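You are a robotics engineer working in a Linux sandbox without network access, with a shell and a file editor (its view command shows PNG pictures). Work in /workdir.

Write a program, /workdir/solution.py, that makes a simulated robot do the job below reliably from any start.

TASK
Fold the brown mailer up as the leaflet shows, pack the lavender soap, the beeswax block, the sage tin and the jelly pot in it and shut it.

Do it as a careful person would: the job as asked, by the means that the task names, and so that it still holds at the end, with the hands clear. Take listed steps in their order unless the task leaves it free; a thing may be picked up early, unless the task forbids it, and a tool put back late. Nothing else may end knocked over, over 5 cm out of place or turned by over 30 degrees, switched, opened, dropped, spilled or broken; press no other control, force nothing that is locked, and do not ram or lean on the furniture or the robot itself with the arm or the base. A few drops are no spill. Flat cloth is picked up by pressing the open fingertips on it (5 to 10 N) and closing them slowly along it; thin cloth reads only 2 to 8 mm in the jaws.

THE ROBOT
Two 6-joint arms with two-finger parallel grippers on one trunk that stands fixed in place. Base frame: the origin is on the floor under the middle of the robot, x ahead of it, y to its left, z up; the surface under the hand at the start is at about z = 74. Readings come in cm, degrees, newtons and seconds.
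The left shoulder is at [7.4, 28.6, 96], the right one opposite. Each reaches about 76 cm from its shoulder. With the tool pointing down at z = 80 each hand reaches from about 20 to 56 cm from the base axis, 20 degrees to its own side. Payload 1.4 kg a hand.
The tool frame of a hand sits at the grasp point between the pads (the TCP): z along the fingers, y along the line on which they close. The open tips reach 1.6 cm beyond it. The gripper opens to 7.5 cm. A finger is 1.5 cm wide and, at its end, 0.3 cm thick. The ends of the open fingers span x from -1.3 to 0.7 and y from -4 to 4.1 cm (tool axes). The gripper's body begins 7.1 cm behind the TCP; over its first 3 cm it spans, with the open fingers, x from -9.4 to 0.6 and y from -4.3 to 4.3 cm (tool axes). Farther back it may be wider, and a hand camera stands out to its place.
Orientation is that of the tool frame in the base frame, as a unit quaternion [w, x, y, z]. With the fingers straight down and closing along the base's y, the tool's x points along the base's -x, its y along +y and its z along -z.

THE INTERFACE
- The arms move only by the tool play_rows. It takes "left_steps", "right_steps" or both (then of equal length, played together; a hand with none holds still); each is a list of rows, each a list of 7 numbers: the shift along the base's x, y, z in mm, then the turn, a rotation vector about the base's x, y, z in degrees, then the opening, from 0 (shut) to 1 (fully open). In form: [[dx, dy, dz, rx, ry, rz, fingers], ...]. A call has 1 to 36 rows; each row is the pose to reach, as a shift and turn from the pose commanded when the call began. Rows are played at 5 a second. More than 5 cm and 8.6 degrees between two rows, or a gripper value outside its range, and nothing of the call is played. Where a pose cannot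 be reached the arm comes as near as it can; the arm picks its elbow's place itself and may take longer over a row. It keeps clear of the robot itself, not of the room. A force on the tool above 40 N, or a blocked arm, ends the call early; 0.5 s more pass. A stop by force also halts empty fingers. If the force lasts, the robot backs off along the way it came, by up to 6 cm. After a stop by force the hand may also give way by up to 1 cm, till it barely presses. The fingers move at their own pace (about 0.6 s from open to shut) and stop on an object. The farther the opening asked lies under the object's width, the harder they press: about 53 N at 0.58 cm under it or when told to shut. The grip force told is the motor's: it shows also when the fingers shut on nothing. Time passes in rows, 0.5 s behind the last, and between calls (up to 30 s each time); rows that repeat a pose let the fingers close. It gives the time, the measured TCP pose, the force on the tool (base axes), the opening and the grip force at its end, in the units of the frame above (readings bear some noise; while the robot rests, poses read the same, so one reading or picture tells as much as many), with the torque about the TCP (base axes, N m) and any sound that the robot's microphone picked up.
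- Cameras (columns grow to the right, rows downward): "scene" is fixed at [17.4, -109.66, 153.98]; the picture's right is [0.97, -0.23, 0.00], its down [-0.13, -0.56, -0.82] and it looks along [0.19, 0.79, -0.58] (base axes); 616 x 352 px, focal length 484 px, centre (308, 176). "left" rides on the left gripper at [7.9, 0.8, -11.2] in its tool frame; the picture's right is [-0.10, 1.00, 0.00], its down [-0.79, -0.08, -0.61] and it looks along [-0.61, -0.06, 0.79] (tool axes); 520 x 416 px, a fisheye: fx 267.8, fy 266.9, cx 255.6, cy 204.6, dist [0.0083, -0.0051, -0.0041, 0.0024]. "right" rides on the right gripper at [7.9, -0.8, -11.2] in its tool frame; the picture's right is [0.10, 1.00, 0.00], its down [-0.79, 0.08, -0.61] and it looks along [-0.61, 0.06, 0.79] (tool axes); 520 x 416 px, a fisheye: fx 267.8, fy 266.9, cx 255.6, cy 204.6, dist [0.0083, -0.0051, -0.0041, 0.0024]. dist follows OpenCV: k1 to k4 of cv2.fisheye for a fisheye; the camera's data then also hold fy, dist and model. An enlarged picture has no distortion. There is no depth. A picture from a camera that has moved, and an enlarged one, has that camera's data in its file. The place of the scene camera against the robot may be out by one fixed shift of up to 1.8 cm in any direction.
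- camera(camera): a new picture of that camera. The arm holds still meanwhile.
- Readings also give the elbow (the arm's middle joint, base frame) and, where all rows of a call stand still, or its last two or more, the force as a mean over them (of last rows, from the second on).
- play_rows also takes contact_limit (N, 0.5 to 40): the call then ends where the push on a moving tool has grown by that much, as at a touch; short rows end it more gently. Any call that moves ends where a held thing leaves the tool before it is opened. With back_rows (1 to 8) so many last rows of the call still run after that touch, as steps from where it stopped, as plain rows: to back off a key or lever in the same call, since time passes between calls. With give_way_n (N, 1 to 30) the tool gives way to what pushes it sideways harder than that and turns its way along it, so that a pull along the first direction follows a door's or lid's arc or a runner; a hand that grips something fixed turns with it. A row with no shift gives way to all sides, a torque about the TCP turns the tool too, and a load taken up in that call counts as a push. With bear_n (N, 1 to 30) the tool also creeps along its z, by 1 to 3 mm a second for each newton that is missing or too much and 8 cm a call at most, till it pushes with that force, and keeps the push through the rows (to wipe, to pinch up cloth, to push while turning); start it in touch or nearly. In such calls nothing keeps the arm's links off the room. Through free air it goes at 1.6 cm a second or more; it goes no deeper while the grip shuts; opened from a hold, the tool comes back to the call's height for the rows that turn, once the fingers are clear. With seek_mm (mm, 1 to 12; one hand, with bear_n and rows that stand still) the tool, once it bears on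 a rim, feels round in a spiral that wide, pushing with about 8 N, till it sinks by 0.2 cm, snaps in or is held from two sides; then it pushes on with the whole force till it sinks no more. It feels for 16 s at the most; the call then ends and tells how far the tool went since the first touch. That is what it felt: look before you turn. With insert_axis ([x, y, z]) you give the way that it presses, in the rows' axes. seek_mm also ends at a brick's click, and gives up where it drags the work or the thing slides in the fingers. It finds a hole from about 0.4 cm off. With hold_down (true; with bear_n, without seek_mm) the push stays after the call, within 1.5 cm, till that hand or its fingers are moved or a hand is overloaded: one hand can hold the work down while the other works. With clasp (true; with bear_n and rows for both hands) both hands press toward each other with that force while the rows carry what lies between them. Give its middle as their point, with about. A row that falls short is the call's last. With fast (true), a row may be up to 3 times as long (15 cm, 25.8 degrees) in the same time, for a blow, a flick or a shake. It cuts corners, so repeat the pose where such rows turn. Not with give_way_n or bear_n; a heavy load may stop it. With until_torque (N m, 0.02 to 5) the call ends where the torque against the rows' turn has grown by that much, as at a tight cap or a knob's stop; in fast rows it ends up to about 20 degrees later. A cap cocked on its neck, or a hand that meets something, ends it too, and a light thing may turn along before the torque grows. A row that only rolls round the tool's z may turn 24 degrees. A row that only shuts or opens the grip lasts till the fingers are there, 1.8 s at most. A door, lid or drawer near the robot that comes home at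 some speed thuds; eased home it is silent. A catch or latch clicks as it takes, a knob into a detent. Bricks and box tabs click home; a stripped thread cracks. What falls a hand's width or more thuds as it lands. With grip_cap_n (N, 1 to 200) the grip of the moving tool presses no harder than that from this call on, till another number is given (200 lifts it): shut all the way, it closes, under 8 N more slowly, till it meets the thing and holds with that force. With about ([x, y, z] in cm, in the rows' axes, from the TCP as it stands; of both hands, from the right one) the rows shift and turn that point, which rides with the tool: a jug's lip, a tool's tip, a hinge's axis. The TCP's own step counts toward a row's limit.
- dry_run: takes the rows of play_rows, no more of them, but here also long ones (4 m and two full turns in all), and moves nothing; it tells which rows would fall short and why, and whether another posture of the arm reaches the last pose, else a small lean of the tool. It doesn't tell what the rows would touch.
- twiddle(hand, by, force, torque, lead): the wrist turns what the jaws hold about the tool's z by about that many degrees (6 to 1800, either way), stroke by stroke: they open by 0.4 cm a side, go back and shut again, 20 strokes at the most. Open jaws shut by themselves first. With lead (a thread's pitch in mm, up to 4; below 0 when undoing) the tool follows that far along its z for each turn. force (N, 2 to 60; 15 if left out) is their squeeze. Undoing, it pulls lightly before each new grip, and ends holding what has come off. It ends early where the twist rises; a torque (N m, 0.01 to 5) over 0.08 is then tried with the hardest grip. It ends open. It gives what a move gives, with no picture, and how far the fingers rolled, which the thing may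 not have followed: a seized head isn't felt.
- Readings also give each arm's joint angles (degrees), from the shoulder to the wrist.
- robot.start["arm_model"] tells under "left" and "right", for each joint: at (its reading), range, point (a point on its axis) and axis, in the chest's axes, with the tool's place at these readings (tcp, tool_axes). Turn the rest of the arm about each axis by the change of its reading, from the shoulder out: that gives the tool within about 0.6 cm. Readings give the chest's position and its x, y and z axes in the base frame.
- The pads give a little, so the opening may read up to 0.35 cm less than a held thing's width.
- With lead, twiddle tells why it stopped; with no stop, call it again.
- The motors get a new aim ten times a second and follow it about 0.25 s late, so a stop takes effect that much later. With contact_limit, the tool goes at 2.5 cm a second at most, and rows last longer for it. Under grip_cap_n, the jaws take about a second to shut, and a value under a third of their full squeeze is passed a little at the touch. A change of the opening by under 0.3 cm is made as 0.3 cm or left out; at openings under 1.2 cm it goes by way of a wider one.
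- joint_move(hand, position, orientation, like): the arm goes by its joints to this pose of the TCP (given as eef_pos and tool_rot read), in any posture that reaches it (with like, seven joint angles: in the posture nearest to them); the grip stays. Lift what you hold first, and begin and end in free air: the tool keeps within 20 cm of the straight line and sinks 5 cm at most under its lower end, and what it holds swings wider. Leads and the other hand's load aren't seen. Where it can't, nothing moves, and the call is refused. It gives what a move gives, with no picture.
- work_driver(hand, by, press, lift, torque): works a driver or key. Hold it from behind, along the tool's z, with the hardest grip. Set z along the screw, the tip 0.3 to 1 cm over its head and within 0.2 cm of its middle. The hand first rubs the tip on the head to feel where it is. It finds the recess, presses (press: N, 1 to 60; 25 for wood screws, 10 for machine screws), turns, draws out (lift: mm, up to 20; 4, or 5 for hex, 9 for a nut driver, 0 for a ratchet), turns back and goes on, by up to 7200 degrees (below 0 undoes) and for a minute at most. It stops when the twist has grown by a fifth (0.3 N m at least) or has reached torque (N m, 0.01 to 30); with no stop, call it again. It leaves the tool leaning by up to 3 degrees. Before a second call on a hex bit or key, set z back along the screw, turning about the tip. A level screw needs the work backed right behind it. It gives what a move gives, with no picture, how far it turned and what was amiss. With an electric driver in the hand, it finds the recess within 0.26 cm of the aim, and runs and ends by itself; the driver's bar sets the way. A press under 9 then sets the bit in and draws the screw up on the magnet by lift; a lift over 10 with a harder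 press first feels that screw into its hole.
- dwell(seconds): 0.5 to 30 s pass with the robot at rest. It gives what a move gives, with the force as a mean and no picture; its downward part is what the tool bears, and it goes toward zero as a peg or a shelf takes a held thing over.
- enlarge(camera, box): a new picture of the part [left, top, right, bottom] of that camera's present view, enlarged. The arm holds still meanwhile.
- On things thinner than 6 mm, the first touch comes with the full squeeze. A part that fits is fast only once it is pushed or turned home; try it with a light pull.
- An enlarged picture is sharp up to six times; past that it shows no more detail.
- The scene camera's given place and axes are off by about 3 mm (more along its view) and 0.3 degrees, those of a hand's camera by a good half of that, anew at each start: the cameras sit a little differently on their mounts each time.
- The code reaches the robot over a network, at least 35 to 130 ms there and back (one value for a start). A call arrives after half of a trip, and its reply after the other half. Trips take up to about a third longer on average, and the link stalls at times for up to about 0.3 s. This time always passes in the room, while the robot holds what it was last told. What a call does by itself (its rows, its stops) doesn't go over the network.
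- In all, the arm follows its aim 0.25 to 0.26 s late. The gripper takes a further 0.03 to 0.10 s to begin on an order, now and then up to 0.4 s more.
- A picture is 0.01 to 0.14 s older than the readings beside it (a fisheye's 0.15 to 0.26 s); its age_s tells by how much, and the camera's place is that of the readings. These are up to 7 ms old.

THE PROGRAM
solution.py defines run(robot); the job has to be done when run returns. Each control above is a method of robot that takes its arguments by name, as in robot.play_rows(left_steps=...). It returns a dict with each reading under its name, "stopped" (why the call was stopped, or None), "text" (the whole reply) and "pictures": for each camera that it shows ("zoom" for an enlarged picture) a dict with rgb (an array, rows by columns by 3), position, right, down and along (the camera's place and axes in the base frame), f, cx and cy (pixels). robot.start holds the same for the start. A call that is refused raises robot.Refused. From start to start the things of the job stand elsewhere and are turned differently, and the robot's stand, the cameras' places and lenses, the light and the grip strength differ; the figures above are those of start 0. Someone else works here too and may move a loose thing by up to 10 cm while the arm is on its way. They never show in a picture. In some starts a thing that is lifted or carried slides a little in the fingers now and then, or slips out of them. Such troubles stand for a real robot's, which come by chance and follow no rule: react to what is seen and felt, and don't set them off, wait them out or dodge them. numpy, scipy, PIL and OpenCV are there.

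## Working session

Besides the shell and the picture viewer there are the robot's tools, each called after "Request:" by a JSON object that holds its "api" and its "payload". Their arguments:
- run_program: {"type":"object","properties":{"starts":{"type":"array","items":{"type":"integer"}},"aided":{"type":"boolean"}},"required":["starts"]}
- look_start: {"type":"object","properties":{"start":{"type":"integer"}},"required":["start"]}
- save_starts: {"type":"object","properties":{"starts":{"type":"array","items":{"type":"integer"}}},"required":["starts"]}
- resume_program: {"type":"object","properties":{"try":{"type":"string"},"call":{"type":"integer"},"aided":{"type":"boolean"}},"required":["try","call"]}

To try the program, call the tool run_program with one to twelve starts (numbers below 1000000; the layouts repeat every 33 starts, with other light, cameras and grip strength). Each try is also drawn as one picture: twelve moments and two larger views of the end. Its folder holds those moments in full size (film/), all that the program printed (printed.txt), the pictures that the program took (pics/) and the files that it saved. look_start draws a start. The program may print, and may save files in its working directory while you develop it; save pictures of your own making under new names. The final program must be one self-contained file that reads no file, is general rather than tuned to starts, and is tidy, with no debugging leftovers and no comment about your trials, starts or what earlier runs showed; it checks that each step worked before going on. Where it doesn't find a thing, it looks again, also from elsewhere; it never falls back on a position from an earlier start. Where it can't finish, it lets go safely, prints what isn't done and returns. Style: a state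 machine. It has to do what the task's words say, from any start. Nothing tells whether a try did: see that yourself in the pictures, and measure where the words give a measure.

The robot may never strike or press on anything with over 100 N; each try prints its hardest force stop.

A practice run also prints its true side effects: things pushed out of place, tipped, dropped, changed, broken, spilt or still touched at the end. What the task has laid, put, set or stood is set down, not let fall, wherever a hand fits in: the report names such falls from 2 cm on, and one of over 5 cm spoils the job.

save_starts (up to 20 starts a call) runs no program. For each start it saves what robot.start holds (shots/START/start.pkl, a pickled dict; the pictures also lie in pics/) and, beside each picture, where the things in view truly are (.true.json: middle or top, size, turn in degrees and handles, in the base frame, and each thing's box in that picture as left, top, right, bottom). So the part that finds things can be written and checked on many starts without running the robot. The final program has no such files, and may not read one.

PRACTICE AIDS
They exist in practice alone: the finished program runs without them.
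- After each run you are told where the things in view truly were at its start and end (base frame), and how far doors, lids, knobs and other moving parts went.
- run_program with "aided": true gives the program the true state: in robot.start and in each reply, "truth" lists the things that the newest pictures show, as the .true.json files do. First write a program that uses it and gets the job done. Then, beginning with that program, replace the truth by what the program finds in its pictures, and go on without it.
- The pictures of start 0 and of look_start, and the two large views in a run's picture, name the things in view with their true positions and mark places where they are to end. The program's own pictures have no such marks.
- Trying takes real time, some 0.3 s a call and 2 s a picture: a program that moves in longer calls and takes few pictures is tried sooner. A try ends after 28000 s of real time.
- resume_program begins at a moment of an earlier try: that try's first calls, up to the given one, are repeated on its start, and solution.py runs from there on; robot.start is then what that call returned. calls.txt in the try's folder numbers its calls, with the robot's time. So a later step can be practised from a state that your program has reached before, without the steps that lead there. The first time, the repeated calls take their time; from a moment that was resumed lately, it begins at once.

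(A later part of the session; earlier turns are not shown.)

```bash
cd /workdir/dev; sed -n 260,490p src/h_skills.py
```

```text
            return self.push_way(course, np.interp(sense * angle, sense * angles, range(len(angles))), {crease: angle}, off)

        self.go({side: way(first, off)}, speed=1.2)
        self.shove(side, [way(a) for a in stages(first, to, 12)])
        aim = to
        for _ in range(3):
            got = self.reached(course, {crease: to})
            if sense * (to - got) < 3:
                break
            aim += np.clip(1.2 * (to - got), -12, 12)
            self.shove(side, [way(aim)])
        if dwell:
            self.robot.dwell(seconds=dwell)
        if sense > 0:
            self.most[crease] = max(self.most[crease], got - 2 - (0 if dwell else 0.12 * got))
            rest = min(self.rest_of(self.most[crease]), got)
        else:
            rest = got + 0.45 * max(first - 16 - got, 0)
            self.most[crease] = min(self.most[crease], 14 + (rest + 16) / self.keep)
        self.shove(side, [way(a) for a in stages(to, rest - 3 * sense, 12)[1:]] + [way(rest - 3 * sense, off)], speed=1.2)
        self.withdraw([side], 4.5)
        self.belief.expect(crease, rest, 7)
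        self.belief.nudged(0.3, 1)
        self.watch(side)

    def plan_twist(self, side, panel, spot, directions, steps, **surroundings):
        """A pinch on a panel that can stay as it is through these changes of the folds."""
        grips, angles = pinching(spot, directions), self.belief.angles
        first, last = panel_poses(angles)[panel] @ grips, panel_poses({**angles, **steps[-1]})[panel] @ grips
        stations = ([Station(drawn_back(first, 4.5), 3.0), Station(first, 3.0, spare=(panel,))]
                    + [Station(panel_poses({**angles, **folds})[panel] @ grips, CARD, folds=folds, spare=(panel,)) for folds in steps]
                    + [Station(drawn_back(last, 4.0), 2.0, folds=steps[-1], spare=(panel,))])
        course = self.plan_rigid(side, stations, **surroundings)
        course.panel, course.pinch = panel, grips[course.picks[0]]
        return course

    def twist(self, course, steps, push=(0, 0, 0)):
        self.go({course.side: [Way(panel_poses({**self.belief.angles, **folds})[course.panel] @ course.pinch, None, push)
                               for folds in steps]}, speed=1.2)

    def seize(self, course):
        self.twist(course, [{}])
        self.settle([course.side], 0.2)
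        self.grip([course.side], 0)

    def release(self, course):
        self.grip([course.side], 2.0)
        self.withdraw([course.side], 5.0)

    def plan_roll(self, side):
        """The inner finger leads the flap over the ears; the outer one then comes down outside, and the two squeeze."""
        s, (outer, top, inner) = SIGN[side], (name + SUFFIX[side] for name in ('outer', 'top', 'inner'))
        first, stations = self.belief.angles[outer], []
        for raised, rolled, lean, width, force, reach in (
                (first - 14, 4, 35, 0, 0, 8), (first - 8, 4, 35, 0, 0, 4.3), (60, 8, 32, 0, 1.5, 4.3), (88, 18, 28, 0, 3, 4.3),
                (90, 35, 22, 0, 4, 4.3), (90, 55, 15, 0, 4.5, 4.3), (90, 72, 8, 3, 5, 4.3), (90, 88, 0, 6.8, 5, 4.3),
                (90, 105, 0, 6.2, 4, 4.3), (90, 120, 0, 5, 4, 4.3), (90, 135, 0, 4.1, 4, 4.3), (90, 150, 0, 3.1, 4, 4.3),
                (90, 165, 0, 2.1, 2, 4.3), (90, 180, 0, 0.9, 0, 4.3)):
            folds = {outer: raised, top: min(0.75 * rolled, 90), inner: rolled - min(0.75 * rolled, 90)}
            T = panel_poses(folds)[inner]
            push = force * (T[:3, 2] - s * T[:3, 1] * np.interp(raised + rolled, (150, 200), (0.4, 0)))
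            poses = [pad(apply(T, (u, s * (16.81 + reach), -0.15)), slanting(ahead, -lean * s), -X, s * Y, width)
                     for u in (-1.5, -0.5, 0.5) for ahead in (16, 22, 28, 34, 40)]
            stations.append(Station(poses, width, push, folds, (outer, top, inner, 'frontear' + SUFFIX[side], 'backear' + SUFFIX[side])))
        return self.plan_rigid(side, stations)

    def roll(self, side):
        """Rolls a side wall over the ears, squeezes it and drags its tabs down; tells whether they clicked."""
        course = self.prepare([(lambda: self.plan_roll(side), FLOOR_SPOTS)])
        self.shove(side, course.ways[1:], speed=0.8)
        self.grip([side], 0)
        clicked = 'click' in self.reply['text']
        for push in (0, 12, 18, 24):
            if not clicked:
                self.go({side: Way(course.ways[-1].T, 0, -push * Z)}, speed=0.8, hold=5, grip_cap_n=9)
                clicked = 'click' in self.reply['text']
        self.go({side: course.ways[-1].T})
        self.grip([side], 3.0)
        self.go({side: shifted(self.meant(side), 7.5 * Z)}, speed=1.5, grip_cap_n=200)
        for name in ('outer', 'top', 'inner'):
            self.belief.expect(name + SUFFIX[side], 90, 2.5)
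        return clicked

    def press_home(self, side):
        """Presses on the top of a rolled wall; tells whether its tabs clicked."""
        poses = touching(np.array([0.7, 9.35 * SIGN[side], 6.7]), -Z, UPRIGHT)
        course = self.plan_rigid(side, [Station(shifted(poses, 2 * Z), dislike=3 * (1 + poses[:, 2, 2])), Station(poses, push=-19 * Z)],
                                 others=self.balls(OTHER[side]))
        above, down = course.ways
        self.approach(course)
        self.go({side: [down.T, down]}, speed=0.7, hold=2)
        clicked = 'click' in self.reply['text']
        self.go({side: [down.T, above]})
        return clicked

    # shutting

    def turn_wing(self, side, to=120):
        """Pinches a wing of the lid and turns it in."""
        s, wing = SIGN[side], 'wing' + SUFFIX[side]
        first = self.belief.angles[wing]
        steps = [{wing: a} for a in stages(first, to, 30)[1:]] + [{wing: 0.6 * to}]
        course = self.prepare([(partial(self.plan_twist, side, wing, (20.3, 12.4 * s), s * np.arange(220, 280, 10), steps),
                                rim_spots(OTHER[side]))])
        self.seize(course)
        self.twist(course, [{wing: a} for a in stages(first, to, 12)])
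        self.robot.dwell(seconds=5)
        self.twist(course, [{wing: a} for a in stages(to, 0.6 * to, 12)])
        self.release(course)
        self.most[wing] = to - 15
        self.belief.expect(wing, self.rest_of(to - 15), 9)
        self.belief.nudged(0.3, 1)
        self.watch(side)

    def crease_wing(self, side):
        wing = 'wing' + SUFFIX[side]
        self.bend(wing, [(hand, wing, (18.6, 12.8 * SIGN[side]), FLOOR_SPOTS) for hand in (side, OTHER[side])], 152, dwell=15)

    def plan_tuck(self, side, to):
        lid = 80 - self.belief.angles['back']
        steps = [{'lid': lid, 'tuck': a} for a in (to / 3, to * 2 / 3, to)] + [{'tuck': 0.55 * to}]
        course = self.plan_twist(side, 'tuck', (27.6, 5.0 * SIGN[side]), SIGN[side] * np.arange(180, 260, 10), steps)
        course.lid, course.to = lid, to
        return course

    def crease_tuck(self):
        """Pinches the tuck flap and turns it towards the tray."""
        course = self.prepare([(partial(self.plan_tuck, side, to), rim_spots(OTHER[side])) for to in (90, 80) for side in self.free_first()])
        first, lid, to = self.belief.angles, course.lid, course.to
        self.seize(course)
        self.twist(course, [{'lid': first['lid'] + min(2 * s, 1) * (lid - first['lid']), 'tuck': first['tuck'] + s * (to - first['tuck'])}
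                            for s in np.linspace(0, 1, 8)])
        self.robot.dwell(seconds=15)
        self.twist(course, [{'lid': lid, 'tuck': 0.8 * to}, {'tuck': 0.55 * to}])
        self.release(course)
        self.most['tuck'] = to - 2
        self.belief.expect('tuck', self.rest_of(to - 2), 6)
        self.belief.expect('lid', first['lid'], 3)

    def straddling(self, side, lid, tuck, lean=None, slack=0.0, off=0.0):
        """Open fingers across the ridge between lid and tuck flap: one on the flap, the other slack cm above the lid."""
        folds = {'lid': lid, 'tuck': tuck}
        angles = {**self.belief.angles, **folds}
        (low, inwards), (high, downwards) = spot_on(angles, 'tuck', (27.9, 0)), spot_on(angles, 'lid', (21.0, 0))
        levers = np.array([[lever(angles, crease, low, axis) for axis in (X, Z)] for crease in folds])
        push = np.linalg.solve(levers, [self.spring(crease, angle) for crease, angle in folds.items()]) @ (X, Z)
        if not slack:
            push = leaning(0, 28) * min(self.spring('lid', lid) / lever(angles, 'lid', (low + high) / 2, leaning(0, 28)), 8)
        lean = angles['back'] + lid + tuck / 2 - 180 if lean is None else lean
        width = min(((low - high) @ downwards + slack) / (turn(Y, -lean)[:, 0] @ -downwards), OPEN)
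        poses = [pad(low + off * Z + v * SIGN[side] * Y, turn(Y, -lean) @ turn(X, tilt * SIGN[side]) @ -Z, back * Y, X, width)
                 for v, tilt, back in STRADDLES]
        return Station(poses, width, push * (not off), folds, ('lid', 'tuck'))

    def lid_pressing(self, side, lid, lean, width, force):
        folds = {'lid': lid, 'tuck': 180 - lid}
        high = spot_on({**self.belief.angles, **folds}, 'lid', (21.0, 0))[0]
        poses = [pad(high + v * SIGN[side] * Y, turn(Y, -lean) @ turn(X, tilt * SIGN[side]) @ -Z, back * Y, -X, width) for v, tilt, back in STRADDLES]
        return Station(poses, width, -force * Z, folds, ('lid', 'tuck'))

    def plan_shut(self, side):
        lid, tuck = self.belief.angles['lid'], self.belief.angles['tuck']
        lean = np.interp(lid, (0, 35), (20, 4))
        before = [self.straddling(side, lid, tuck, lean, 1.5, off) for off in (4.0, 1.0)]
        folding = [self.straddling(side, lid + s ** 0.7 * (34 - lid), tuck + s * (118 - tuck), lean + s * (3 - lean), min(1.5, 5.5 - 5 * s))
                   for s in np.linspace(0, 1, 7)]
        lowering = [self.straddling(side, a, 118) for a in (35, 43, 51, 58, 64, 70)]
        pressing = [self.lid_pressing(side, *mark) for mark in ((72, 24, 4.2, 4), (75, 8, 5.5, 5), (83, 0, 6, 6), (92, 0, 6, 9))]
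        return self.plan_rigid(side, before + folding + lowering + pressing + [self.lid_pressing(side, 72, 0, 6, 0)])

    def shut(self):
        self.let_go()
        course = min((self.plan_shut(side) for side in SIDES), key=lambda course: course.cost)
        self.approach(course)
        side, path = course.side, [station.way(course.picks[0]) for station in self.plan_shut(course.side).stations]
        self.go({side: path[1]}, speed=1.2)
        for way in path[2:-1]:
            self.shove(side, [way], speed=0.6)
        self.robot.dwell(seconds=25)
        self.shove(side, [Way(path[-2].T), path[-1]], speed=0.6)

    # the goods

    def plan_setting(self, side, thing, lean, places, width, heights):
        """How a hand is to stand at a thing that lies at one of these places, and above it."""
        settings, dislike = thing.settings()
        poses = (np.array(places)[:, None] @ settings @ thing.held(lean)).reshape(-1, 4, 4)
        return self.plan_rigid(side, [Station(poses, width, dislike=np.tile(dislike, len(places)))]
                               + [Station(shifted(poses, z * Z), width) for z in heights])

    def plan_take(self, side, thing, lean):
        return self.plan_setting(side, thing, lean, [inverse(self.belief.box) @ thing.pose], min(thing.size[1] + 2.6, OPEN), (4,))

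    def plan_put(self, side, thing, lean, places):
        return self.plan_setting(side, thing, lean, places, thing.size[1] + 0.7, (3.5, 7.2))

    def plan_carry(self, thing, places):
        """The hand and the lean of its fingers with which a thing gets to one of these places best, and the cost."""
        best = np.inf, None, None
        for side in sorted(SIDES, key=lambda side: -SIGN[side] * thing.pose[1, 3]):
            for lean in (25, 35, 15, 45, 0):
                take = self.plan_take(side, thing, lean).cost
                if take < min(best[0], AWKWARD):
                    put = self.plan_put(side, thing, lean, places).cost
                    best = min(best, (max(take, put) + 0.3 * min(take, put), side, lean), key=lambda plan: plan[0])
                if best[0] < 0.7:
                    return best
        return best

    def take_up(self, side, thing, lean):
        down, above = self.plan_take(side, thing, lean).ways
        self.bring(side, above)
        self.settle([side])
        self.go({side: down}, speed=1.2)
        self.settle([side], 0.2)
        self.grip([side], 0, grip_cap_n=25)
        self.go({side: shifted(down.T, 3 * Z)}, speed=1.2)

    def set_down(self, side, thing, lean, places):
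        down, _, above = self.plan_put(side, thing, lean, places).ways
        self.bring(side, Way(above.T), load=thing.load(lean))
        self.settle([side])
        self.watch(side)
        self.go({side: shifted(down.T, 1.0 * Z)}, speed=1.2)
        self.settle([side])
        self.go({side: shifted(down.T, -0.15 * Z)}, speed=0.5)
        self.grip([side], down.grip)
        thing.pose = self.tool(side) @ inverse(thing.held(lean))
        self.go({side: above}, speed=1.2, grip_cap_n=200)
```

```bash
cd /workdir/dev; cat x_base.py x_t.py x_a.py lib.py off.py build.py last.sh pics.sh
```

```text
import json, pickle
class Log:
    """dev wrapper: records every call"""
    def __init__(s, robot):
        s.r = robot; s.start = robot.start; s.Refused = robot.Refused; s.log = []; s.last = robot.start
        s.f = open('log.pkl', 'wb'); s.n = 0; s.add('start', {}, robot.start)
    def add(s, name, kw, r):
        pickle.dump(dict(n=s.n, name=name, kw=kw, r={k: v for k, v in r.items() if k != 'pictures'}), s.f); s.f.flush()
    def __getattr__(s, name):
        def call(**kw):
            r = getattr(s.r, name)(**kw); s.n += 1; s.add(name, kw, r); s.last = r
            return r
        return call

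np.set_printoptions(precision=1, suppress=True, linewidth=200)
TN = {'front wall': 'front', 'back wall': 'back', 'lid': 'lid', 'tuck flap': 'tuck'}
for _s, _n in (('L', 'left'), ('R', 'right')):
    TN.update({_n + ' outer wall': 'outer' + _s, _n + ' wall top': 'top' + _s, _n + ' inner wall': 'inner' + _s, _n + ' front ear': 'frontear' + _s, _n + ' back ear': 'backear' + _s, _n + ' lid wing': 'wing' + _s})
def truth_of(r):
    T = {t['name']: t for t in r.get('truth', [])}
    return T.get('brown mailer'), {TN[n[13:]]: t['now'] for n, t in T.items() if n[13:] in TN}
def tell(b, tag, *sides):
    m, a = truth_of(b.robot.last)
    s = ' '.join('%s %s>%s F%s w%.1f' % (h[0], apply(inverse(b.belief.box) @ b.tool(h), [0, 0, TIP]), apply(inverse(b.belief.box) @ b.aimed(h), [0, 0, TIP]), np.round(b.arms[h].force), b.arms[h].width) for h in sides)
    snd = [l for l in b.robot.last['text'].split('\n') if 'sound' in l or 'heard' in l]
    say('#%d' % b.robot.n, tag, s, '|', m and '%s %d %d' % (m['centre'], m['yaw'] + 90, m['tilt']), {k: round(v, 1) if abs(v) < 10 else round(v) for k, v in a.items() if abs(v) > 2}, b.robot.last['stopped'] or '', *snd)
def zoom(b, point=None, size=45):
    c = b.scene
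    p = (b.belief.box[:3, 3] + [0, 0, 4] if point is None else apply(b.belief.box, point)) - c['position']; z = p @ c['along']
    u = c['cx'] + c['f'] * (p @ c['right']) / z; v = c['cy'] + c['f'] * (p @ c['down']) / z; w = max(52, c['f'] * size / z / 2)
    return b.robot.enlarge(camera='scene', box=[int(max(0, u - w)), int(max(0, v - w * .57)), int(min(616, u + w)), int(min(352, v + w * .57))])
def dev_start(robot):
    b = Body(Log(robot)); b.scene = {k: v for k, v in robot.start['pictures']['scene'].items() if k != 'rgb'}; m, _ = truth_of(robot.start)
    b.belief.box = flat_pose(m['centre'][0], m['centre'][1], m['yaw'] + 90)
    for i, s in ((36, .5), (37, .5), (41, .01)): b.belief.reset(i, s)
    return b
def dump_obj(o):
    if isinstance(o, (Belief, Chain, Arm)) or isinstance(o, Thing): return ('OBJ', type(o).__name__, {k: dump_obj(v) for k, v in o.__dict__.items()})
    if isinstance(o, dict): return {k: dump_obj(v) for k, v in o.items()}
    if isinstance(o, list): return [dump_obj(v) for v in o]
    return o
def load_obj(o):
    if isinstance(o, tuple) and len(o) == 3 and isinstance(o[0], str) and o[0] == 'OBJ':
        r = object.__new__(globals()[o[1]]); r.__dict__.update({k: load_obj(v) for k, v in o[2].items()}); return r
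    if isinstance(o, dict): return {k: load_obj(v) for k, v in o.items()}
    if isinstance(o, list): return [load_obj(v) for v in o]
    return o
def save_state(b, tag):
    d = {k: dump_obj(v) for k, v in b.__dict__.items() if k not in ('robot', 'reply', 'shots')}
    pickle.dump((d, b.robot.n, {k: v for k, v in b.robot.last.items() if k != 'pictures'}), open('state_%s.pkl' % tag, 'wb'))
    say('STATE', tag, 'at call', b.robot.n)
def resume(robot, cls=None):
    import base64, zlib
    d, n, last = pickle.loads(zlib.decompress(base64.b64decode(STATE)))
    b = object.__new__(cls or Body); b.__dict__.update({k: load_obj(v) for k, v in d.items()}); b.robot = Log(robot); b.robot.n = n; b.robot.last = last; b.reply = last; b.shots = {}
    for a in b.arms.values(): a.adrift = getattr(a, 'adrift', True)
    return b
def say(*a):
    with open('say.txt', 'a') as f: print(*a, file=f)

def dev_look(self, side):
    shot = self.shoot(side); prior = self.belief
    self.belief, share = observe(prior, shot)
    m, a = truth_of(self.robot.last); B = self.belief
    pickle.dump((dump_obj(prior), {k: v for k, v in shot.items() if k != 'view'}, {k: v for k, v in self.robot.last['pictures'][side].items()}, m, a), open('look_%d.pkl' % self.robot.n, 'wb'))
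    say('   #%d look %s %s' % (self.robot.n, side[0], share and round(share, 2)), B.box[:2, 3], '%.1f' % yaw_of(B.box), ' '.join('%s %.0f~%.0f(%s)' % (k, v, B.doubts[k], '%.0f' % a[k] if k in a else '?') for k, v in B.angles.items() if prior.doubts[k] > 2.6))
    return share
Body.look = dev_look
import inspect, time
def describe(T):
    z = T[:3, 2]; return '(%d %d c%d)' % (np.degrees(np.arctan2(z[0], -z[2])), np.degrees(np.arctan2(z[1], -z[2])), yaw_of(T))
SEEN = {}
def changes(b):
    m, a = truth_of(b.robot.last); out = []
    if m:
        p = (*m['centre'][:2], m['yaw'] + 90, m['tilt'])
        if np.abs(np.subtract(p, SEEN.get('box', (0,) * 4)) * (1, 1, .2, .2)).max() > .25: SEEN['box'] = p; out.append('BOX %.1f %.1f %d t%d' % p)
    for k, v in a.items():
        if abs(v - SEEN.get(k, 0)) > 1.9: SEEN[k] = v; out.append('%s %d' % (k, round(v)))
    for t in b.robot.last.get('truth', []):
        if not t['name'].startswith('brown') and 'centre' in t:
            p = (*t['centre'], t.get('tilt', 0))
            if np.abs(np.subtract(p, SEEN.get(t['name'], (0,) * 4)) * (1, 1, 1, .1)).max() > .3:
                SEEN[t['name']] = p; out.append('%s %s t%d' % (t['name'].split()[1].upper(), apply(inverse(b.belief.box), t['centre']), p[3]))
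    snd = [l[:90] for l in b.robot.last['text'].split('\n') if re.search('sound|heard|reach|would|click', l)]
    return ' '.join(out + snd + ([str(b.robot.last['stopped'])[:90]] if b.robot.last['stopped'] else []))
def caller():
    return '<'.join('%s' % f.function for f in inspect.stack(0)[2:7] if f.function not in ('go', 'shove', 'move', 'w', 'bring', 'prepare', 'approach', '<lambda>', 'watch'))[:22]
def traced(cls, name, after):
    f = getattr(cls, name)
    def w(self, *a, **k):
        t = time.process_time(); r = f(self, *a, **k); after(self, r, time.process_time() - t, *a); return r
    setattr(cls, name, w)
def _move(b, r, t, paths):
    Bi = inverse(b.belief.box); s = ''
    for h in paths:
        if h == getattr(b, 'holder', None) and len(paths) > 1: continue
        p = apply(Bi @ b.tool(h), TIP * Z); s += ' %s%s lag%s F%s w%.1f' % (h[0], p, apply(Bi @ b.aimed(h), TIP * Z) - p, np.round(b.arms[h].force).astype(int), b.arms[h].width)
    say('#%d' % b.robot.n, caller() + re.sub(r' +', ' ', s).replace('[ ', '[').replace(' ]', ']'), '|', changes(b))
def _follow(b, r, t, side, *a):
    c = changes(b)
    if c or not r: say('#%d' % b.robot.n, 'TRAVEL', side, r, c)
def _plan(b, c, t, side, *a):
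  if 'plan_setting' not in caller(): say('   plan', caller(), side[0], '%.1f' % c.cost, '%.0fs' % t, describe(c.ways[0].T), describe(c.ways[-1].T), apply(c.ways[0].T, TIP * Z))
def _route(b, r, t, side, *a):
    if r is None or t > 8: say('   route', side, r is not None, '%.0fs' % t)
traced(Body, 'move', _move); traced(Body, 'follow', _follow); traced(Planner, 'plan_rigid', _plan); traced(Planner, 'plan_supple', _plan); traced(Planner, 'route', _route)
def sync(b, spread=1.5):
    m, a = truth_of(b.robot.last)
    for k, v in a.items(): b.belief.expect(k, v, spread if abs(v) > 1 else .2)
def truth_box(b):
    m, a = truth_of(b.robot.last)
    if m:
        b.belief.box = flat_pose(m['centre'][0], m['centre'][1], m['yaw'] + 90)
        for i, s in ((36, .15), (37, .15), (41, .008)): b.belief.reset(i, s)
    sync(b)
def truth_things(b):
    for t in b.robot.last.get('truth', []):
        for g in b.things:
            if g.name == t['name']: g.pose = flat_pose(*t['centre'][:2], t['yaw'], t['centre'][2] - g.size[2] / 2)
def upgrade(b):
    b.cloud = np.array([[200., 0, 0]]); b.holder = 'left'; b.most = dict.fromkeys(NAMES, 0.); b.keep = .66; b.things = make_things()
    b.most.update(front=146, back=141, wingL=70, outerL=80)
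def clouds(b, without=None):
    b.cloud = np.vstack([[[200., 0, 0]]] + [t.points() for t in b.things if t.pose is not None and t is not without])
def pack(b):
    b.let_go()
    for t, (u, v) in zip(b.things, ((2.7, 5.1), (-2.9, 5.1), (.4, -5.3), (.4, -.2))):
        if 'tin' in t.name: continue
        b.robot.camera(camera='scene'); truth_things(b); clouds(b, t); P = [flat_pose(u, v, 0, CARD)]
        cost, side, lean = b.plan_carry(t, P); say(t.name, cost, side, lean)
        for _ in range(3):
            try:
                b.take_up(side, t, lean); b.set_down(side, t, lean, P); b.shoot(side); break
            except Trouble as e:
                say('TROUBLE', e); b.grip([side], 7.5); b.go({side: shifted(b.here(side), 6 * Z)}); b.robot.camera(camera='scene'); truth_things(b); cost, side, lean = b.plan_carry(t, P)
    clouds(b)
def run(robot):
    b = resume(robot, Hands); truth_box(b)
    pack(b); truth_box(b)
    b.crease_tuck(); truth_box(b)
    save_state(b, 'd')
    b.shut(); zoom(b); b.let_go()
    for w in SIDES: b.retire(w)
    b.robot.dwell(seconds=20); zoom(b); say(truth_of(b.robot.last))
import sys,glob,json,pickle,os
for _f in sorted(glob.glob('/workdir/dev/src/*.py')): exec(compile(open(_f).read(),_f,'exec'))
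np.set_printoptions(precision=2,suppress=True,linewidth=200)
def load_pic(path):
    c=json.load(open(path[:-3]+'json')); c['rgb']=cv2.imread(path)[...,::-1].copy(); return c
def load_start(i): return pickle.load(open(f'/workdir/shots/{i}/start.pkl','rb'))
def start_truth(i):
    T={}
    for c in ['scene','left','right']:
        for t in json.load(open(f'/workdir/shots/{i}/pics/000_{c}.true.json'))['things']: T[t['name']]=t
    return T
def true_box(T):
    c=T['brown mailer']['centre']; a=T['brown mailer']['yaw']+90
    if 'brown mailer left inner wall' in T and 'brown mailer right inner wall' in T:
        d=np.array(T['brown mailer left inner wall']['handles'][0])-T['brown mailer right inner wall']['handles'][0]; a=np.degrees(np.arctan2(-d[0],d[1]))
    return flat_pose(c[0],c[1],a)
def draw(view,cam_in_box,angles,sc=2,color=(0,255,0),im=None):
    if im is None: im=cv2.resize(view.rgb[...,::-1],None,fx=sc,fy=sc,interpolation=cv2.INTER_CUBIC)
    poses=panel_poses(angles); Ci=inverse(cam_in_box)
    Ts=np.array([poses[n] for n in NAMES])[EDGE_PANEL]
    P=np.einsum('nij,nj->ni',Ts[:,:3,:3],EDGE_PLACE)+Ts[:,:3,3]
    s=np.sign(np.einsum('ni,ni->n',Ts[:,:3,2],cam_in_box[:3,3]-P)); P=P+Ts[:,:3,2]*s[:,None]*CARD/2
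    w,b=first_hit(poses,cam_in_box[:3,3],P)
    for p,v in zip(view.project(apply(Ci,P)),b>0.97):
        if v and abs(p).max()<5000: cv2.circle(im,tuple(int(x) for x in ((p+.5)*sc-.5)*16),16,color,-1,cv2.LINE_AA,4)
    return im
def load_log(d):
    L=[]
    with open(d+'/log.pkl','rb') as f:
        while True:
            try: L.append(pickle.load(f))
            except (EOFError,pickle.UnpicklingError): break
    fs=[f for f in sorted(glob.glob(d+'/pics/*.png'),key=lambda f:int(os.path.basename(f).split('_')[0])) if not os.path.basename(f).startswith('000')]
    pe=[e for e in L if e['name'] in('camera','enlarge')]
    for e,f in zip(pe[::-1],fs[::-1]): e['pic']=f
    return L
def runs(n=1): return sorted(glob.glob('/workdir/runs/*'),key=lambda d:int(os.path.basename(d).split('_')[0]))[-n:]
def rundir(k): return glob.glob('/workdir/runs/%03d_*'%k)[0]
def rp(r,h):
    q=r[h+'_tool_rot']; return pose(Rot.from_quat([*q[1:],q[0]]).as_matrix(),r[h+'_eef_pos'])
def load_look(k,n):
    exec(open('/workdir/dev/x_base.py').read(),globals())
    pr,shot,pic,m,a=pickle.load(open(rundir(k)+'/look_%d.pkl'%n,'rb')); shot['view']=View(pic); return load_obj(pr),shot,m,a
def show_look(b,shot,sc=1.4): return draw(shot['view'],b.camera(shot['side'],shot['q'],shot['mount'])[0],b.angles,sc)
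from lib import *
import base64,zlib,time
for f in ('x_base.py','x_t.py'): exec(open(f).read())
np.set_printoptions(precision=1,suppress=True,linewidth=200)
def say(*a): print(*a)
def offline(k,tag,cls=None):
    d,n,last=pickle.load(open(rundir(k)+'/state_%s.pkl'%tag,'rb')); b=object.__new__(cls or Hands); b.__dict__.update({k: load_obj(v) for k, v in d.items()})
    if not hasattr(b,'cloud'): b.cloud=np.array([[200.,0,0]]); b.holder=None; b.most=dict.fromkeys(NAMES,0.); b.keep=.66
    return b
def explain(b,c,**kw):
    for st,i in zip(c.stations,c.picks):
        Q,room=b.belief.postures(c.side,b.belief.box@st.poses[i:i+1]); C,r=arm_balls(b.belief,c.side,Q,st.grip); need=room_needed(st.grip,len(r))
        f=np.minimum(cKDTree(b.mailer(st.folds,st.spare)).query(C[0])[0]-.14,C[0,:,2]-TABLE)-r; k=np.argmin(np.where(need>0,f/np.maximum(need,.01),99))
        print('    ',{a:round(x) for a,x in st.folds.items()},describe(st.poses[i]),'q',Q[0].round().astype(int),'room %d'%room[0],'free %.1f/%.1f at'%(f[k],need[k]),apply(inverse(b.belief.box),C[0,k]),'cost %.1f'%b.awkwardness(c.side,st,**kw)[i])
def table(b,c,labels,**kw):
    C=np.array([b.awkwardness(c.side,st,**kw) for st in c.stations]).T
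    R=np.array([b.belief.postures(c.side,b.belief.box@st.poses)[1] for st in c.stations]).T
    for l,row,r in zip(labels,C,R):
        if np.isfinite(row).sum()>=len(row)//2-1: print(l,' '.join('%5.1f'%x if np.isfinite(x) else ('  j%2d'%min(-q,99) if q<=3 else '  hit') for x,q in zip(row,r)))
import sys,glob
def text(extra=()):
    return ''.join(open(f).read() for f in sorted(glob.glob('/workdir/dev/src/*.py')))+''.join('\n\n'+open(f).read() for f in extra)
if __name__=='__main__':
    import base64,zlib
    args=[a for a in sys.argv[1:] if ':' not in a]; t=text(['/workdir/dev/x_base.py']+['/workdir/dev/'+a for a in args] if args else [])
    for a in sys.argv[1:]:
        if ':' in a:
            k,tag=a.split(':'); f=glob.glob('/workdir/runs/%s*/state_%s.pkl'%(k,tag))[0]
            import pickle; print(f, 'call', pickle.load(open(f,'rb'))[1])
            t+='\nSTATE=%r\n'%base64.b64encode(zlib.compress(open(f,'rb').read()))
    compile(t,'solution.py','exec')
    open('/workdir/solution.py','w').write(t)
#!/bin/bash
# prints say.txt (and any traceback) of the newest run(s)
n=$(ls /workdir/runs | sed 's/_.*//' | sort -n | tail -1)
for d in /workdir/runs/${n}_*; do echo "== $d"; cat $d/say.txt 2>/dev/null | tail -n ${1:-100}; tail -n 12 $d/printed.txt; done
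#!/bin/bash
# montage of pictures of the newest run: pics.sh pattern cols scale [tail n]
n=$(ls /workdir/runs | sed 's/_.*//' | sort -n | tail -1)
cd /workdir/dev; python3 mont.py m.png ${2:-3} ${3:-1} $(ls /workdir/runs/${n}_*/pics/*${1}*.png | sort -V | tail -n ${4:-12})
```

```bash
cd /workdir/dev; cat x_h.py x_h2.py; ls old
```

```text
def pad(tip, along, back, push, width):
    "the trailing finger's inner pad ends at tip"
    T = hand(tip, along, back)
    return T @ pose(p=[0, np.sign(T[:3, 1] @ push) * width / 2, 0])
def dirn(u, v):
    "finger direction leaning by u degrees toward +u and v toward +v"
    return unit([np.tan(np.radians(u)), np.tan(np.radians(v)), -1])
def go(b, paths, **kw):
    return b.move({h: [w.carried(b.belief.box) for w in ways(p)] for h, p in paths.items()}, **kw)
def sync(b, spread=3):
    m, a = truth_of(b.robot.last)
    for k, v in a.items(): b.belief.expect(k, v, spread if abs(v) > 1 else .2)
def up(T, z): return pose(p=z * Z) @ T
def here(b, side): return inverse(b.belief.box) @ b.tool(side)
def press(b, side, T, force=18, height=CARD):
    go(b, {side: Way(up(T, -.3), None, -4 * Z)}, speed=.7); m = b.felt(side, TABLE + height)
    go(b, {side: Way(here(b, side), None, -force * Z)}); say('press miss %.2f' % m)
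def let_go(b, side, z=3):
    T = here(b, side); go(b, {side: [T, up(T, z)]}, speed=1.2)
def tip_of(b, side): return apply(here(b, side), TIP * Z)
def flick(b, w, name, e, hd, back, F=4., fw=10, top=45):
    "friction lift"
    p = heading(hd); e = np.array([*e, .05])
    L = lambda tip: pad(tip, unit(-Z + np.tan(np.radians(fw)) * p), heading(back), p, 3)
    trav(b, w, Way(L(e - .9 * p + 1.5 * Z), 3)); b.settle([w]); b.belief.nudged(.2, .7); b.look(w)
    go(b, {w: [L(e - .9 * p - .5 * Z)]}, speed=.5); go(b, {w: Way(L(e - .9 * p), 3, -6 * Z)}, leading=0); m = b.felt(w, TABLE)
    for f in (4, 2.5, 1, -.5, -2):
        go(b, {w: Way(L(e), 3, F * p - f * Z)}, speed=.5, leading=0); d = (here(b, w)[:3, 3] - L(e)[:3, 3]) @ p; tell(b, 'slide %.1f d=%.2f' % (f, d), w)
        if d > 0: break
    def arc(psi, f):
        T = panel_poses({name: psi})[name]
        return Way(L(apply(T, e)), 3, f * T[:3, :3] @ p + 4 * Z)
    go(b, {w: [arc(8, F), arc(25, F), arc(top, F)]}, speed=.8, ramp=4, leading=0); tell(b, 'lifted', w)
    T = here(b, w); go(b, {w: [T, pose(p=-4 * p) @ T]}, speed=1.2); tell(b, 'off', w)
def units(phi): return min(phi, 14) + .37 * max(phi - 14, 0)
def wall_way(e, phi, r, v, along, back, k=.03, off=.4):
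    "e=+1 back wall, -1 front wall"
    a = np.radians(phi); out = np.array([e * np.cos(a), 0, np.sin(a)]); n = np.array([-e * np.sin(a), 0, np.cos(a)])
    return Way(hand(np.array([6.15 * e, v, .14]) + r * out - off * n, along, back), 0, k * 19 * units(phi) / r * n)
def spatula(s, e, lean=62, yaw=22, width=4):
    a = np.cos(np.radians(yaw)) * leaning(-90 * s, lean) + np.sin(np.radians(yaw)) * e * X
    return lambda tip: pad(tip, a, -e * X, Z, width)
def wall_pt(e, phi, r, v, off=.14):
    a = np.radians(phi); out = np.array([e * np.cos(a), 0, np.sin(a)]); n = np.array([-e * np.sin(a), 0, np.cos(a)])
    return np.array([6.15 * e, v, .14]) + r * out - off * n, 19 * (units(phi) + 3) / r * n
def insist(b, w, T, f, extra, k, tag='', rounds=3, speed=.7, grip=None):
    "go to T pushing with k*f + extra; raise k until the tip is there along f"
    n = unit(f)
    for i in range(rounds):
        go(b, {w: Way(T, grip, k * f + extra)}, speed=speed)
        lag = apply(T, TIP * Z) - tip_of(b, w); d = lag @ n
        if abs(d) < .35 or (d < 0 and i): break
        k = np.clip(k + 2.2 * d / np.linalg.norm(f), 0, 22 / np.linalg.norm(f))
        if d < 0: break
    tell(b, '%s k=%.3f F=%.1f lag=%.1f n=%d' % (tag, k, k * np.linalg.norm(f), d, i), w)
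    return k
def hold_at(b, o, u, v, s, force=28, look=False, du=10, dv=25, grip=0, cam=-120):
    H = hand([u, v, CARD + .25], dirn(du, dv * s), heading(cam * s))
    go(b, {o: Way(up(H, 3), grip)}); b.settle([o], .3)
    if look: b.look(o)
    press(b, o, H, force); tell(b, 'hold', o)
def truth_box(b):
    m, a = truth_of(b.robot.last)
    b.belief.box = flat_pose(m['centre'][0], m['centre'][1], m['yaw'] + 90)
    for i, s in ((36, .15), (37, .15), (41, .008)): b.belief.reset(i, s)
    sync(b, 1.5)
def rest_of(most): return .63 * max(most - 14, 0)
def strain(phi, most): return phi - rest_of(max(phi, most))
def wall_at(e, phi, r, v, off):
    a = np.radians(phi); out = np.array([e * np.cos(a), 0, np.sin(a)]); n = np.array([-e * np.sin(a), 0, np.cos(a)])
    return np.array([6.15 * e, v, .14]) + r * out - off * n, n
def shove(b, w, o, wws, share=.6, speed=.8):
    "worker along ways; the holder leans against the level part of the push"
    H = inverse(b.belief.box) @ b.aimed(o); fz = b.arms[o].push[2]
    go(b, {w: wws, o: [Way(H, None, [-share * x.push[0], -share * x.push[1], fz]) for x in wws]}, speed=speed)
def on_panel(b, name, p, angles=None):
    T = panel_poses(angles or b.belief.angles)[name]; return apply(T, [*p, CARD / 2]), T[:3, :3]
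def pinch(b, w, width=0): go(b, {w: Way(inverse(b.belief.box) @ b.aimed(w), width)}, hold=3)
def trav(b, side, way):
    import time; t = time.time(); ok = b.travel(side, ways(way)[0].carried(b.belief.box), np.zeros((0, 3)))
    if not ok or time.time() - t > 8: say('travel', side, ok, '%.1fs' % (time.time() - t), b.reply['text'][:200] if not ok else '')
def hold_at(b, o, u, v, s, force=28, look=False, du=10, dv=25, grip=0, cam=-120):
    H = hand([u, v, CARD + .25], dirn(du, dv * s), heading(cam * s))
    trav(b, o, Way(up(H, 3), grip)); b.settle([o], .3)
    if look: b.look(o)
    press(b, o, H, force); tell(b, 'hold', o)
def overfold(b, w, o, s, most, to):
    hold_at(b, o, -1, -14.5 * s, s, 28, du=5, dv=32, cam=-170)
    F = lambda tip: hand(tip, dirn(0, -58 * s), -X)
    def at(phi, r=11, v=10.5, off=.6):
        p, n = wall_at(1, phi, r, v * s, off); return Way(F(p), 0, 35 * max(0, strain(phi, most)) / strain(max(phi, most), most) / r * n)
    a = rest_of(most) - 14
    trav(b, w, at(a, v=17)); b.settle([w]); b.look(w); go(b, {w: at(a)})
    shove(b, w, o, [at(p) for p in np.linspace(a, to, 8)[1:]]); tell(b, 'pushed', w, o); zoom(b)
    most = to; a = rest_of(most) - 14
    shove(b, w, o, [at(p) for p in np.linspace(to, a, 5)[1:]] + [at(a, v=17)]); let_go(b, o, 4); b.belief.expect('back', a + 10, 9); b.belief.nudged(.5, 2); b.look(w); b.look(o); tell(b, 'relaxed', w)
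def ear_way(angles, name, psi, s, e, h=3.3, r=4.3, off=.4, most=0, M=10):
    T = panel_poses({**angles, name: psi})[name]; tip = apply(T, [e * (6.15 + h), s * (9.5 + r), -off])
    return Way(hand(tip, dirn(np.interp(psi, [0, 150], [8, 22]) * (e > 0), -np.interp(psi, [0, 90], [50, 42]) * s), [.36 if e > 0 else 0, s, 0]), 0, M / r * max(0, strain(psi, most)) / max(30, strain(max(psi, most), most)) * T[:3, 2])
def fold_ear(b, w, o, name, s, e, to=150):
    A = b.belief.angles; W = lambda p, **k: ear_way(A, name, p, s, e, **k)
    trav(b, w, W(-12, r=8.5)); b.settle([w]); b.look(w); A = b.belief.angles
    go(b, {w: W(-12)}, speed=1); tell(b, 'behind', w)
    shove(b, w, o, [W(p) for p in np.linspace(0, to / 2, 5)], speed=1); tell(b, 'half', w)
    shove(b, w, o, [W(p) for p in np.linspace(to / 2, to, 5)[1:]], speed=1); tell(b, 'over', w); zoom(b)
    shove(b, w, o, [W(p, most=to) for p in np.linspace(to, rest_of(to) - 20, 5)[1:]], speed=1)
    go(b, {w: pose(p=[0, 5 * s, 3]) @ here(b, w)}); b.belief.expect(name, rest_of(to), 15); b.belief.nudged(.3, 1); b.look(w); tell(b, 'ear done', w)
def flap_way(side, al, be, lean, w, F, r=4.3, u=-1, off=.15):
    s = 1 if side == 'L' else -1; T = panel_poses({'outer' + side: al, 'top' + side: be / 2, 'inner' + side: be / 2})['inner' + side]
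    n = T[:3, 2]; t = -s * T[:3, 1] * np.interp(al + be, [150, 200], [.4, 0])
    return Way(pad(apply(T, [u, s * (16.81 + r), -off]), dirn(3, -lean * s), -X, s * Y, w), w, F * (n + t))
def back_way(phi, s, most, r=8.5, v=7, off=.5, M=35):
    p, n = wall_at(1, phi, r, v * s, off)
    return Way(hand(p, dirn(np.interp(phi, [90, 150], [-18, 0]), -np.interp(phi, [100, 160], [56, 35]) * s), -X), 0, M * max(0, strain(phi, most)) / strain(max(phi, most), most) / r * n)
def wing_way(s, phi, most, r=11, v=10.5, off=.6, M=35):
    p, n = wall_at(1, phi, r, v * s, off); return Way(hand(p, dirn(0, -58 * s), -X), 0, M * max(0, strain(phi, most)) / strain(max(phi, most), most) / r * n)
def crush_way(e, s, phi, F, r=5.3, v=3.5, off=.35, du=None):
    "closed finger of the hand on side s on the outer face of a wall"
    p, n = wall_at(e, phi, r, v * s, off); du = np.interp(phi, [95, 150], [-22, -5]) * e if du is None else du
    return Way(hand(p, dirn(du, -12 * s), heading(100 * s)), 0, F * unit(n - .5 * Z))
def crush_back(b, w, o, s, most, steps):
    hold_at(b, o, -1, -14.5 * s, s, 28, du=5, dv=32, cam=-170); a = b.belief.angles['back'] - 8
    trav(b, w, wing_way(s, a, most, v=17)); b.settle([w]); b.look(w); go(b, {w: wing_way(s, a, most)})
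    shove(b, w, o, [wing_way(s, p, most) for p in np.linspace(a, 148, 8)[1:]]); tell(b, 'pushed', w, o)
    T = here(b, o); go(b, {o: [T, pose(p=[1, -4 * s, 3]) @ T]}, speed=1.2)
    b.belief.expect('back', 140, 5)
    C = lambda p, F: Way(crush_way(1, -s, p, 0).T, 0, -F * Z)
    trav(b, o, Way(up(C(140, 0).T, 2.5), 0)); b.settle([o], .3); tell(b, 'above', o)
    for p, F in steps:
        go(b, {o: C(p, F)}, speed=.7); tell(b, 'crush %d' % F, o)
    zoom(b)
    go(b, {o: [C(155, 8), C(140, 0), up(C(140, 0).T, 3)]}, speed=.8); tell(b, 'back', o, w)
    hold_at(b, o, -1, -14.5 * s, s, 28, du=5, dv=32, cam=-170)
    shove(b, w, o, [wing_way(s, p, 170) for p in np.linspace(140, 70, 5)[1:]] + [wing_way(s, 70, 170, v=17)]); let_go(b, o, 4)
def wing_way(s, phi, most, r=11, v=10.5, off=.6, M=35):
    p, n = wall_at(1, phi, r, v * s, off); return Way(hand(p, dirn(np.interp(phi, [50, 100], [24, 0]), -58 * s), -X), 0, M * max(0, strain(phi, most)) / strain(max(phi, most), most) / r * n)
def fold_ear(b, w, o, name, s, e, to=146, h=1.7):
    A = b.belief.angles; W = lambda p, **k: ear_way(A, name, p, s, e, **{'h': h, **k})
    trav(b, w, W(-12, r=8.5, h=2.5)); b.settle([w]); b.look(w); A = b.belief.angles
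    go(b, {w: W(-12)}, speed=1); tell(b, 'behind', w)
    shove(b, w, o, [W(p) for p in np.linspace(0, 35, 3)], speed=1); tell(b, 'third', w)
    shove(b, w, o, [W(p) for p in np.linspace(35, to / 2, 3)[1:]], speed=1); tell(b, 'half', w)
    shove(b, w, o, [W(p) for p in np.linspace(to / 2, to, 5)[1:]], speed=1); b.robot.dwell(seconds=20); tell(b, 'over', w)
    shove(b, w, o, [W(p, most=to) for p in np.linspace(to, 62, 5)[1:]], speed=1)
    go(b, {w: pose(p=[0, 5 * s, 4]) @ here(b, w)}); b.belief.expect(name, 85, 8); b.belief.nudged(.3, 1); b.look(w); tell(b, 'ear done', w)
def ear_way(angles, name, psi, s, e, h=1.7, r=4.5, off=.4, most=0, M=10):
    T = panel_poses({**angles, name: psi})[name]; tip = apply(T, [e * (6.15 + h), s * (9.5 + r), -off - np.interp(psi, [0, 30], [.2, 0])])
    k = [0, 30, 60, 90, 120, 146]
    du, dv, roll = [np.interp(psi, k, v) for v in (((28, 28, 25, 8, -14, -20), (50, 50, 50, 52, 50, 46), (15, 15, 18, 22, 22, 15)) if e < 0 else ((-10, -12, 10, 20, 20, 20), (53, 53, 52, 50, 50, 50), (-30, -30, -30, -15, -15, -15)))]
    return Way(hand(tip, dirn(du, -dv * s), s * Y) @ pose(turn(Z, roll * s)), 0, M / r * max(0, strain(psi, most)) / max(30, strain(max(psi, most), most)) * T[:3, 2])
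def ear_way(angles, name, psi, s, e, h=1.7, r=4.5, off=.4, most=0, M=10):
    T = panel_poses({**angles, name: psi})[name]; tip = apply(T, [e * (6.15 + h), s * (9.5 + r), -off - np.interp(psi, [0, 30], [.2, 0])])
    k = [0, 30, 60, 90, 120, 146]
    du, dv, roll = [np.interp(psi, k, v) for v in (((28, 28, 26, 12, 10, 10), (46, 46, 50, 50, 50, 50), (0, 0, 0, -5, -28, -30)) if e < 0 else ((-10, -8, 10, 20, 20, 22), (54, 53, 52, 50, 50, 48), (-30, -35, -25, -5, 0, 5)))]
    return Way(hand(tip, dirn(du, -dv * s), s * Y) @ pose(turn(Z, roll * s)), 0, M / r * max(0, strain(psi, most)) / max(30, strain(max(psi, most), most)) * T[:3, 2])
def flap_way(side, al, be, lean, w, F, r=4.3, u=-.5, off=.15):
    s = 1 if side == 'L' else -1; T = panel_poses({'outer' + side: al, 'top' + side: be / 2, 'inner' + side: be / 2})['inner' + side]
    n = T[:3, 2]; t = -s * T[:3, 1] * np.interp(al + be, [150, 200], [.4, 0])
    return Way(pad(apply(T, [u, s * (16.81 + r), -off]), dirn(28, -lean * s), -X, s * Y, w), w, F * (n + t))
def front_way(phi, most=0, r=4.2, v=-6.5, F=None, off=.4, M=33):
    p, n = wall_at(-1, phi, r, v, off); lean = np.interp(phi, [60, 140], [45, 46])
    return Way(hand(p, leaning(15, lean), heading(-75)), 0, (M * max(0, strain(phi, most)) / max(strain(max(phi, most), most), 14) / r if F is None else F) * n)
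def front_way(phi, most=0, r=4.2, v=3, F=None, off=.4, M=33, s=-1):
    p, n = wall_at(-1, phi, r, v, off)
    return Way(hand(p, leaning(-15 * s, 45), heading(75 * s)), 0, (M * max(0, strain(phi, most)) / max(strain(max(phi, most), most), 14) / r if F is None else F) * n)
def raise_flap(b, w, s, top=85):
    S = 'L' if s > 0 else 'R'
    p = -s * Y; e = np.array([-.5, 22.87 * s, .05]); L = lambda tip: pad(tip, unit(-Z + np.tan(np.radians(10)) * p), -X, p, 3)
    trav(b, w, Way(L(e - .9 * p + 1.5 * Z), 3)); b.settle([w]); b.belief.nudged(.2, .7); b.look(w)
    go(b, {w: [L(e - .9 * p - .5 * Z)]}, speed=.5); go(b, {w: Way(L(e - .9 * p), 3, -6 * Z)}, leading=0); m = b.felt(w, TABLE); F = 4
    for f in (4, 2.5, 1, -.5, -2):
        go(b, {w: Way(L(e), 3, F * p - f * Z)}, speed=.5, leading=0); d = (here(b, w)[:3, 3] - L(e)[:3, 3]) @ p; tell(b, 'slide %.1f d=%.2f' % (f, d), w)
        if d > 0: break
    def arc(al, be, f, z, dz=0):
        T = panel_poses({'outer' + S: al, 'top' + S: be / 2, 'inner' + S: be / 2})['inner' + S]
        return Way(L(apply(T, e) - dz * Z), 3, f * p + z * Z)
    go(b, {w: [arc(3, 4, F, 4), arc(10, 12, F, 4), arc(25, 16, F, 3)]}, speed=.8, ramp=4, leading=0); tell(b, 'lifted', w)
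    go(b, {w: [arc(40, 16, 3.5, 2, .2), arc(55, 16, 3, 1, .6), arc(70, 16, 2.5, 0, 1), arc(top, 16, 2.5, 0, 1.4)]}, speed=1.2); tell(b, 'up', w); zoom(b)
    go(b, {w: [arc(60, 10, 1, 0, 1.4), arc(35, 4, 0, 0, 1), up(arc(30, 4, 0, 0).T, 3)]}, speed=1.5); tell(b, 'off', w)
    b.belief.expect('outer' + S, 45, 10); b.belief.expect('top' + S, 2, 2.5); b.belief.expect('inner' + S, 2, 2.5)
def lid_way(s, phi, most, r=10, v=8, off=.7, M=35):
    p, n = wall_at(1, phi, r, v * s, off); return Way(hand(p, dirn(np.interp(phi, [60, 100], [10, 0]), -58 * s), -X), 0, M * max(0, strain(phi, most)) / strain(max(phi, most), most) / r * n)
def nudge_walls(b, w, o, s):
    N = lambda p, **k: front_way(p, 150, v=5.5 * s, s=s, **k)
    trav(b, w, N(62, off=1.2)); b.settle([w]); go(b, {w: [N(75), N(90), N(96, F=2.5)]}, speed=.8); tell(b, 'front', w)
    go(b, {w: [N(80), N(62, off=1.2)]}); truth_box(b)
    trav(b, w, lid_way(s, 62, 150, v=17)); b.settle([w]); go(b, {w: lid_way(s, 62, 150)})
    go(b, {w: [lid_way(s, p, 150) for p in (75, 90, 100)]}, speed=1); tell(b, 'back', w)
    go(b, {w: [lid_way(s, p, 150) for p in (90, 75)] + [lid_way(s, 75, 150, v=18)]}); tell(b, 'back off', w); truth_box(b)
NONE = np.zeros((0, 3))
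def spot_on(angles, name, spot):
    "point on the outer face of a panel, and the direction that folds it"
    T = panel_poses(angles)[name]; return apply(T, [*spot, 0]), T[:3, 2]
def lever_of(angles, crease, point):
    T = panel_poses(angles)[crease]; return np.linalg.norm(np.cross(T[:3, :3] @ PANELS[crease][2], point - apply(T, PANELS[crease][1])))
def angle_of(angles, crease, panel, spot, point):
    "fold angle at which the spot lies in the direction of point"
    T = panel_poses(angles)[crease]; o = apply(T, PANELS[crease][1])
    return angles[crease] + angle_about(T[:3, :3] @ PANELS[crease][2], spot_on(angles, panel, spot)[0] - o, point - o)
def describe(T):
    z = T[:3, 2]; return '(%d %d c%d)' % (np.degrees(np.arctan2(z[0], -z[2])), np.degrees(np.arctan2(z[1], -z[2])), yaw_of(T))
def bend(b, w, o, crease, panel, spot, to, moment, most=0, dwell=0, start=None, back_to=None, extra=0):
    import time; t = time.time()
    A = b.belief.angles; a0 = A[crease] - 16 if start is None else start
    def station(a, A, m, off=0):
        B = {**A, crease: a}; p, n = spot_on(B, panel, spot); F = moment * max(0, strain(a, m)) / strain(143, 143) / lever_of(B, crease, p)
        return Station(touching(p - off * n, n), {**A, crease: max(a, A[crease])}, 0, F * n, dislike=(.15 + .04 * F) * np.linalg.norm(np.cross(ATTITUDES[:, :, 2], n), axis=1))
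    marks = np.linspace(a0, to, 2 + int((to - a0) / 24))
    S = [station(a, A, most) for a in marks]; S.insert(0, Station(S[0].poses @ pose(p=-3.5 * Z), A))
    best, worst = b.choose(w, S, NONE); T0 = S[0].poses[best.pop(0)]
    say('bend', crease, 'worst %.1f' % worst, '%.1fs' % (time.time() - t), *[describe(pose(ATTITUDES[i])) for i in best])
    def way(a, A, m, off=0):
        k = np.interp(a, marks, np.arange(len(marks))); i = min(int(k), len(marks) - 2); s = station(a, A, m, off)
        return Way(blend(s.poses[best[i]], s.poses[best[i + 1]], k - i), 0, s.push)
    trav(b, w, Way(T0, 0)); b.settle([w]); b.look(w); A = b.belief.angles
    go(b, {w: way(a0, A, most)}, speed=1.2)
    shove(b, w, o, [way(a, A, most) for a in marks[1:]], speed=1); aim = to
    for i in range(3):
        T = here(b, w); n = spot_on({**A, crease: to}, panel, spot)[1]; got = angle_of({**A, crease: to}, crease, panel, spot, apply(T, TIP * Z) + np.abs(n @ T[:3, :2]) @ (.6, .3) * n)
        tell(b, 'at %d got %d' % (aim, got), w)
        if got > to - 3 or not dwell: break
        aim += min(1.2 * (to - got), 15); shove(b, w, o, [way(aim, A, most)])
    if dwell: b.robot.dwell(seconds=dwell); tell(b, 'dwelt', w)
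    most = max(most, got); rest = rest_of(most); a1 = rest - 14 if back_to is None else back_to
    shove(b, w, o, [way(a, A, most + 10) for a in np.linspace(to, a1, 2 + int((to - a1) / 24))[1:]], speed=1.2)
    withdraw(b, w, 4.5); b.belief.expect(crease, rest, 8); b.belief.nudged(.3, 1); b.look(w); tell(b, crease + ' done', w)
    return most
def withdraw(b, w, d):
    T = b.aimed(w); P = np.array([T @ pose(p=-x * Z) for x in np.linspace(d, 0, 10)]); room = b.belief.postures(w, P)[1]
    b.move({w: P[np.argmax(room > 4)]})
k1.py
k2.py
k3.py
k4.py
k5.py
k6.py
src_058
t1.py
t10.py
t11.py
t12.py
t13.py
t14.py
t15.py
t16.py
t17.py
t18.py
t19.py
t2.py
t20.py
t3.py
t4.py
t5.py
t6.py
t7.py
t8.py
t9.py
x_e1.py
x_e10.py
x_e11.py
x_e12.py
x_e13.py
x_e14.py
x_e15.py
x_e16.py
x_e17.py
x_e18.py
x_e19.py
x_e2.py
x_e20.py
x_e21.py
x_e22.py
x_e23.py
x_e24.py
x_e25.py
x_e26.py
x_e27.py
x_e28.py
x_e29.py
x_e3.py
x_e30.py
x_e4.py
x_e5.py
x_e6.py
x_e7.py
x_e8.py
x_e9.py
```

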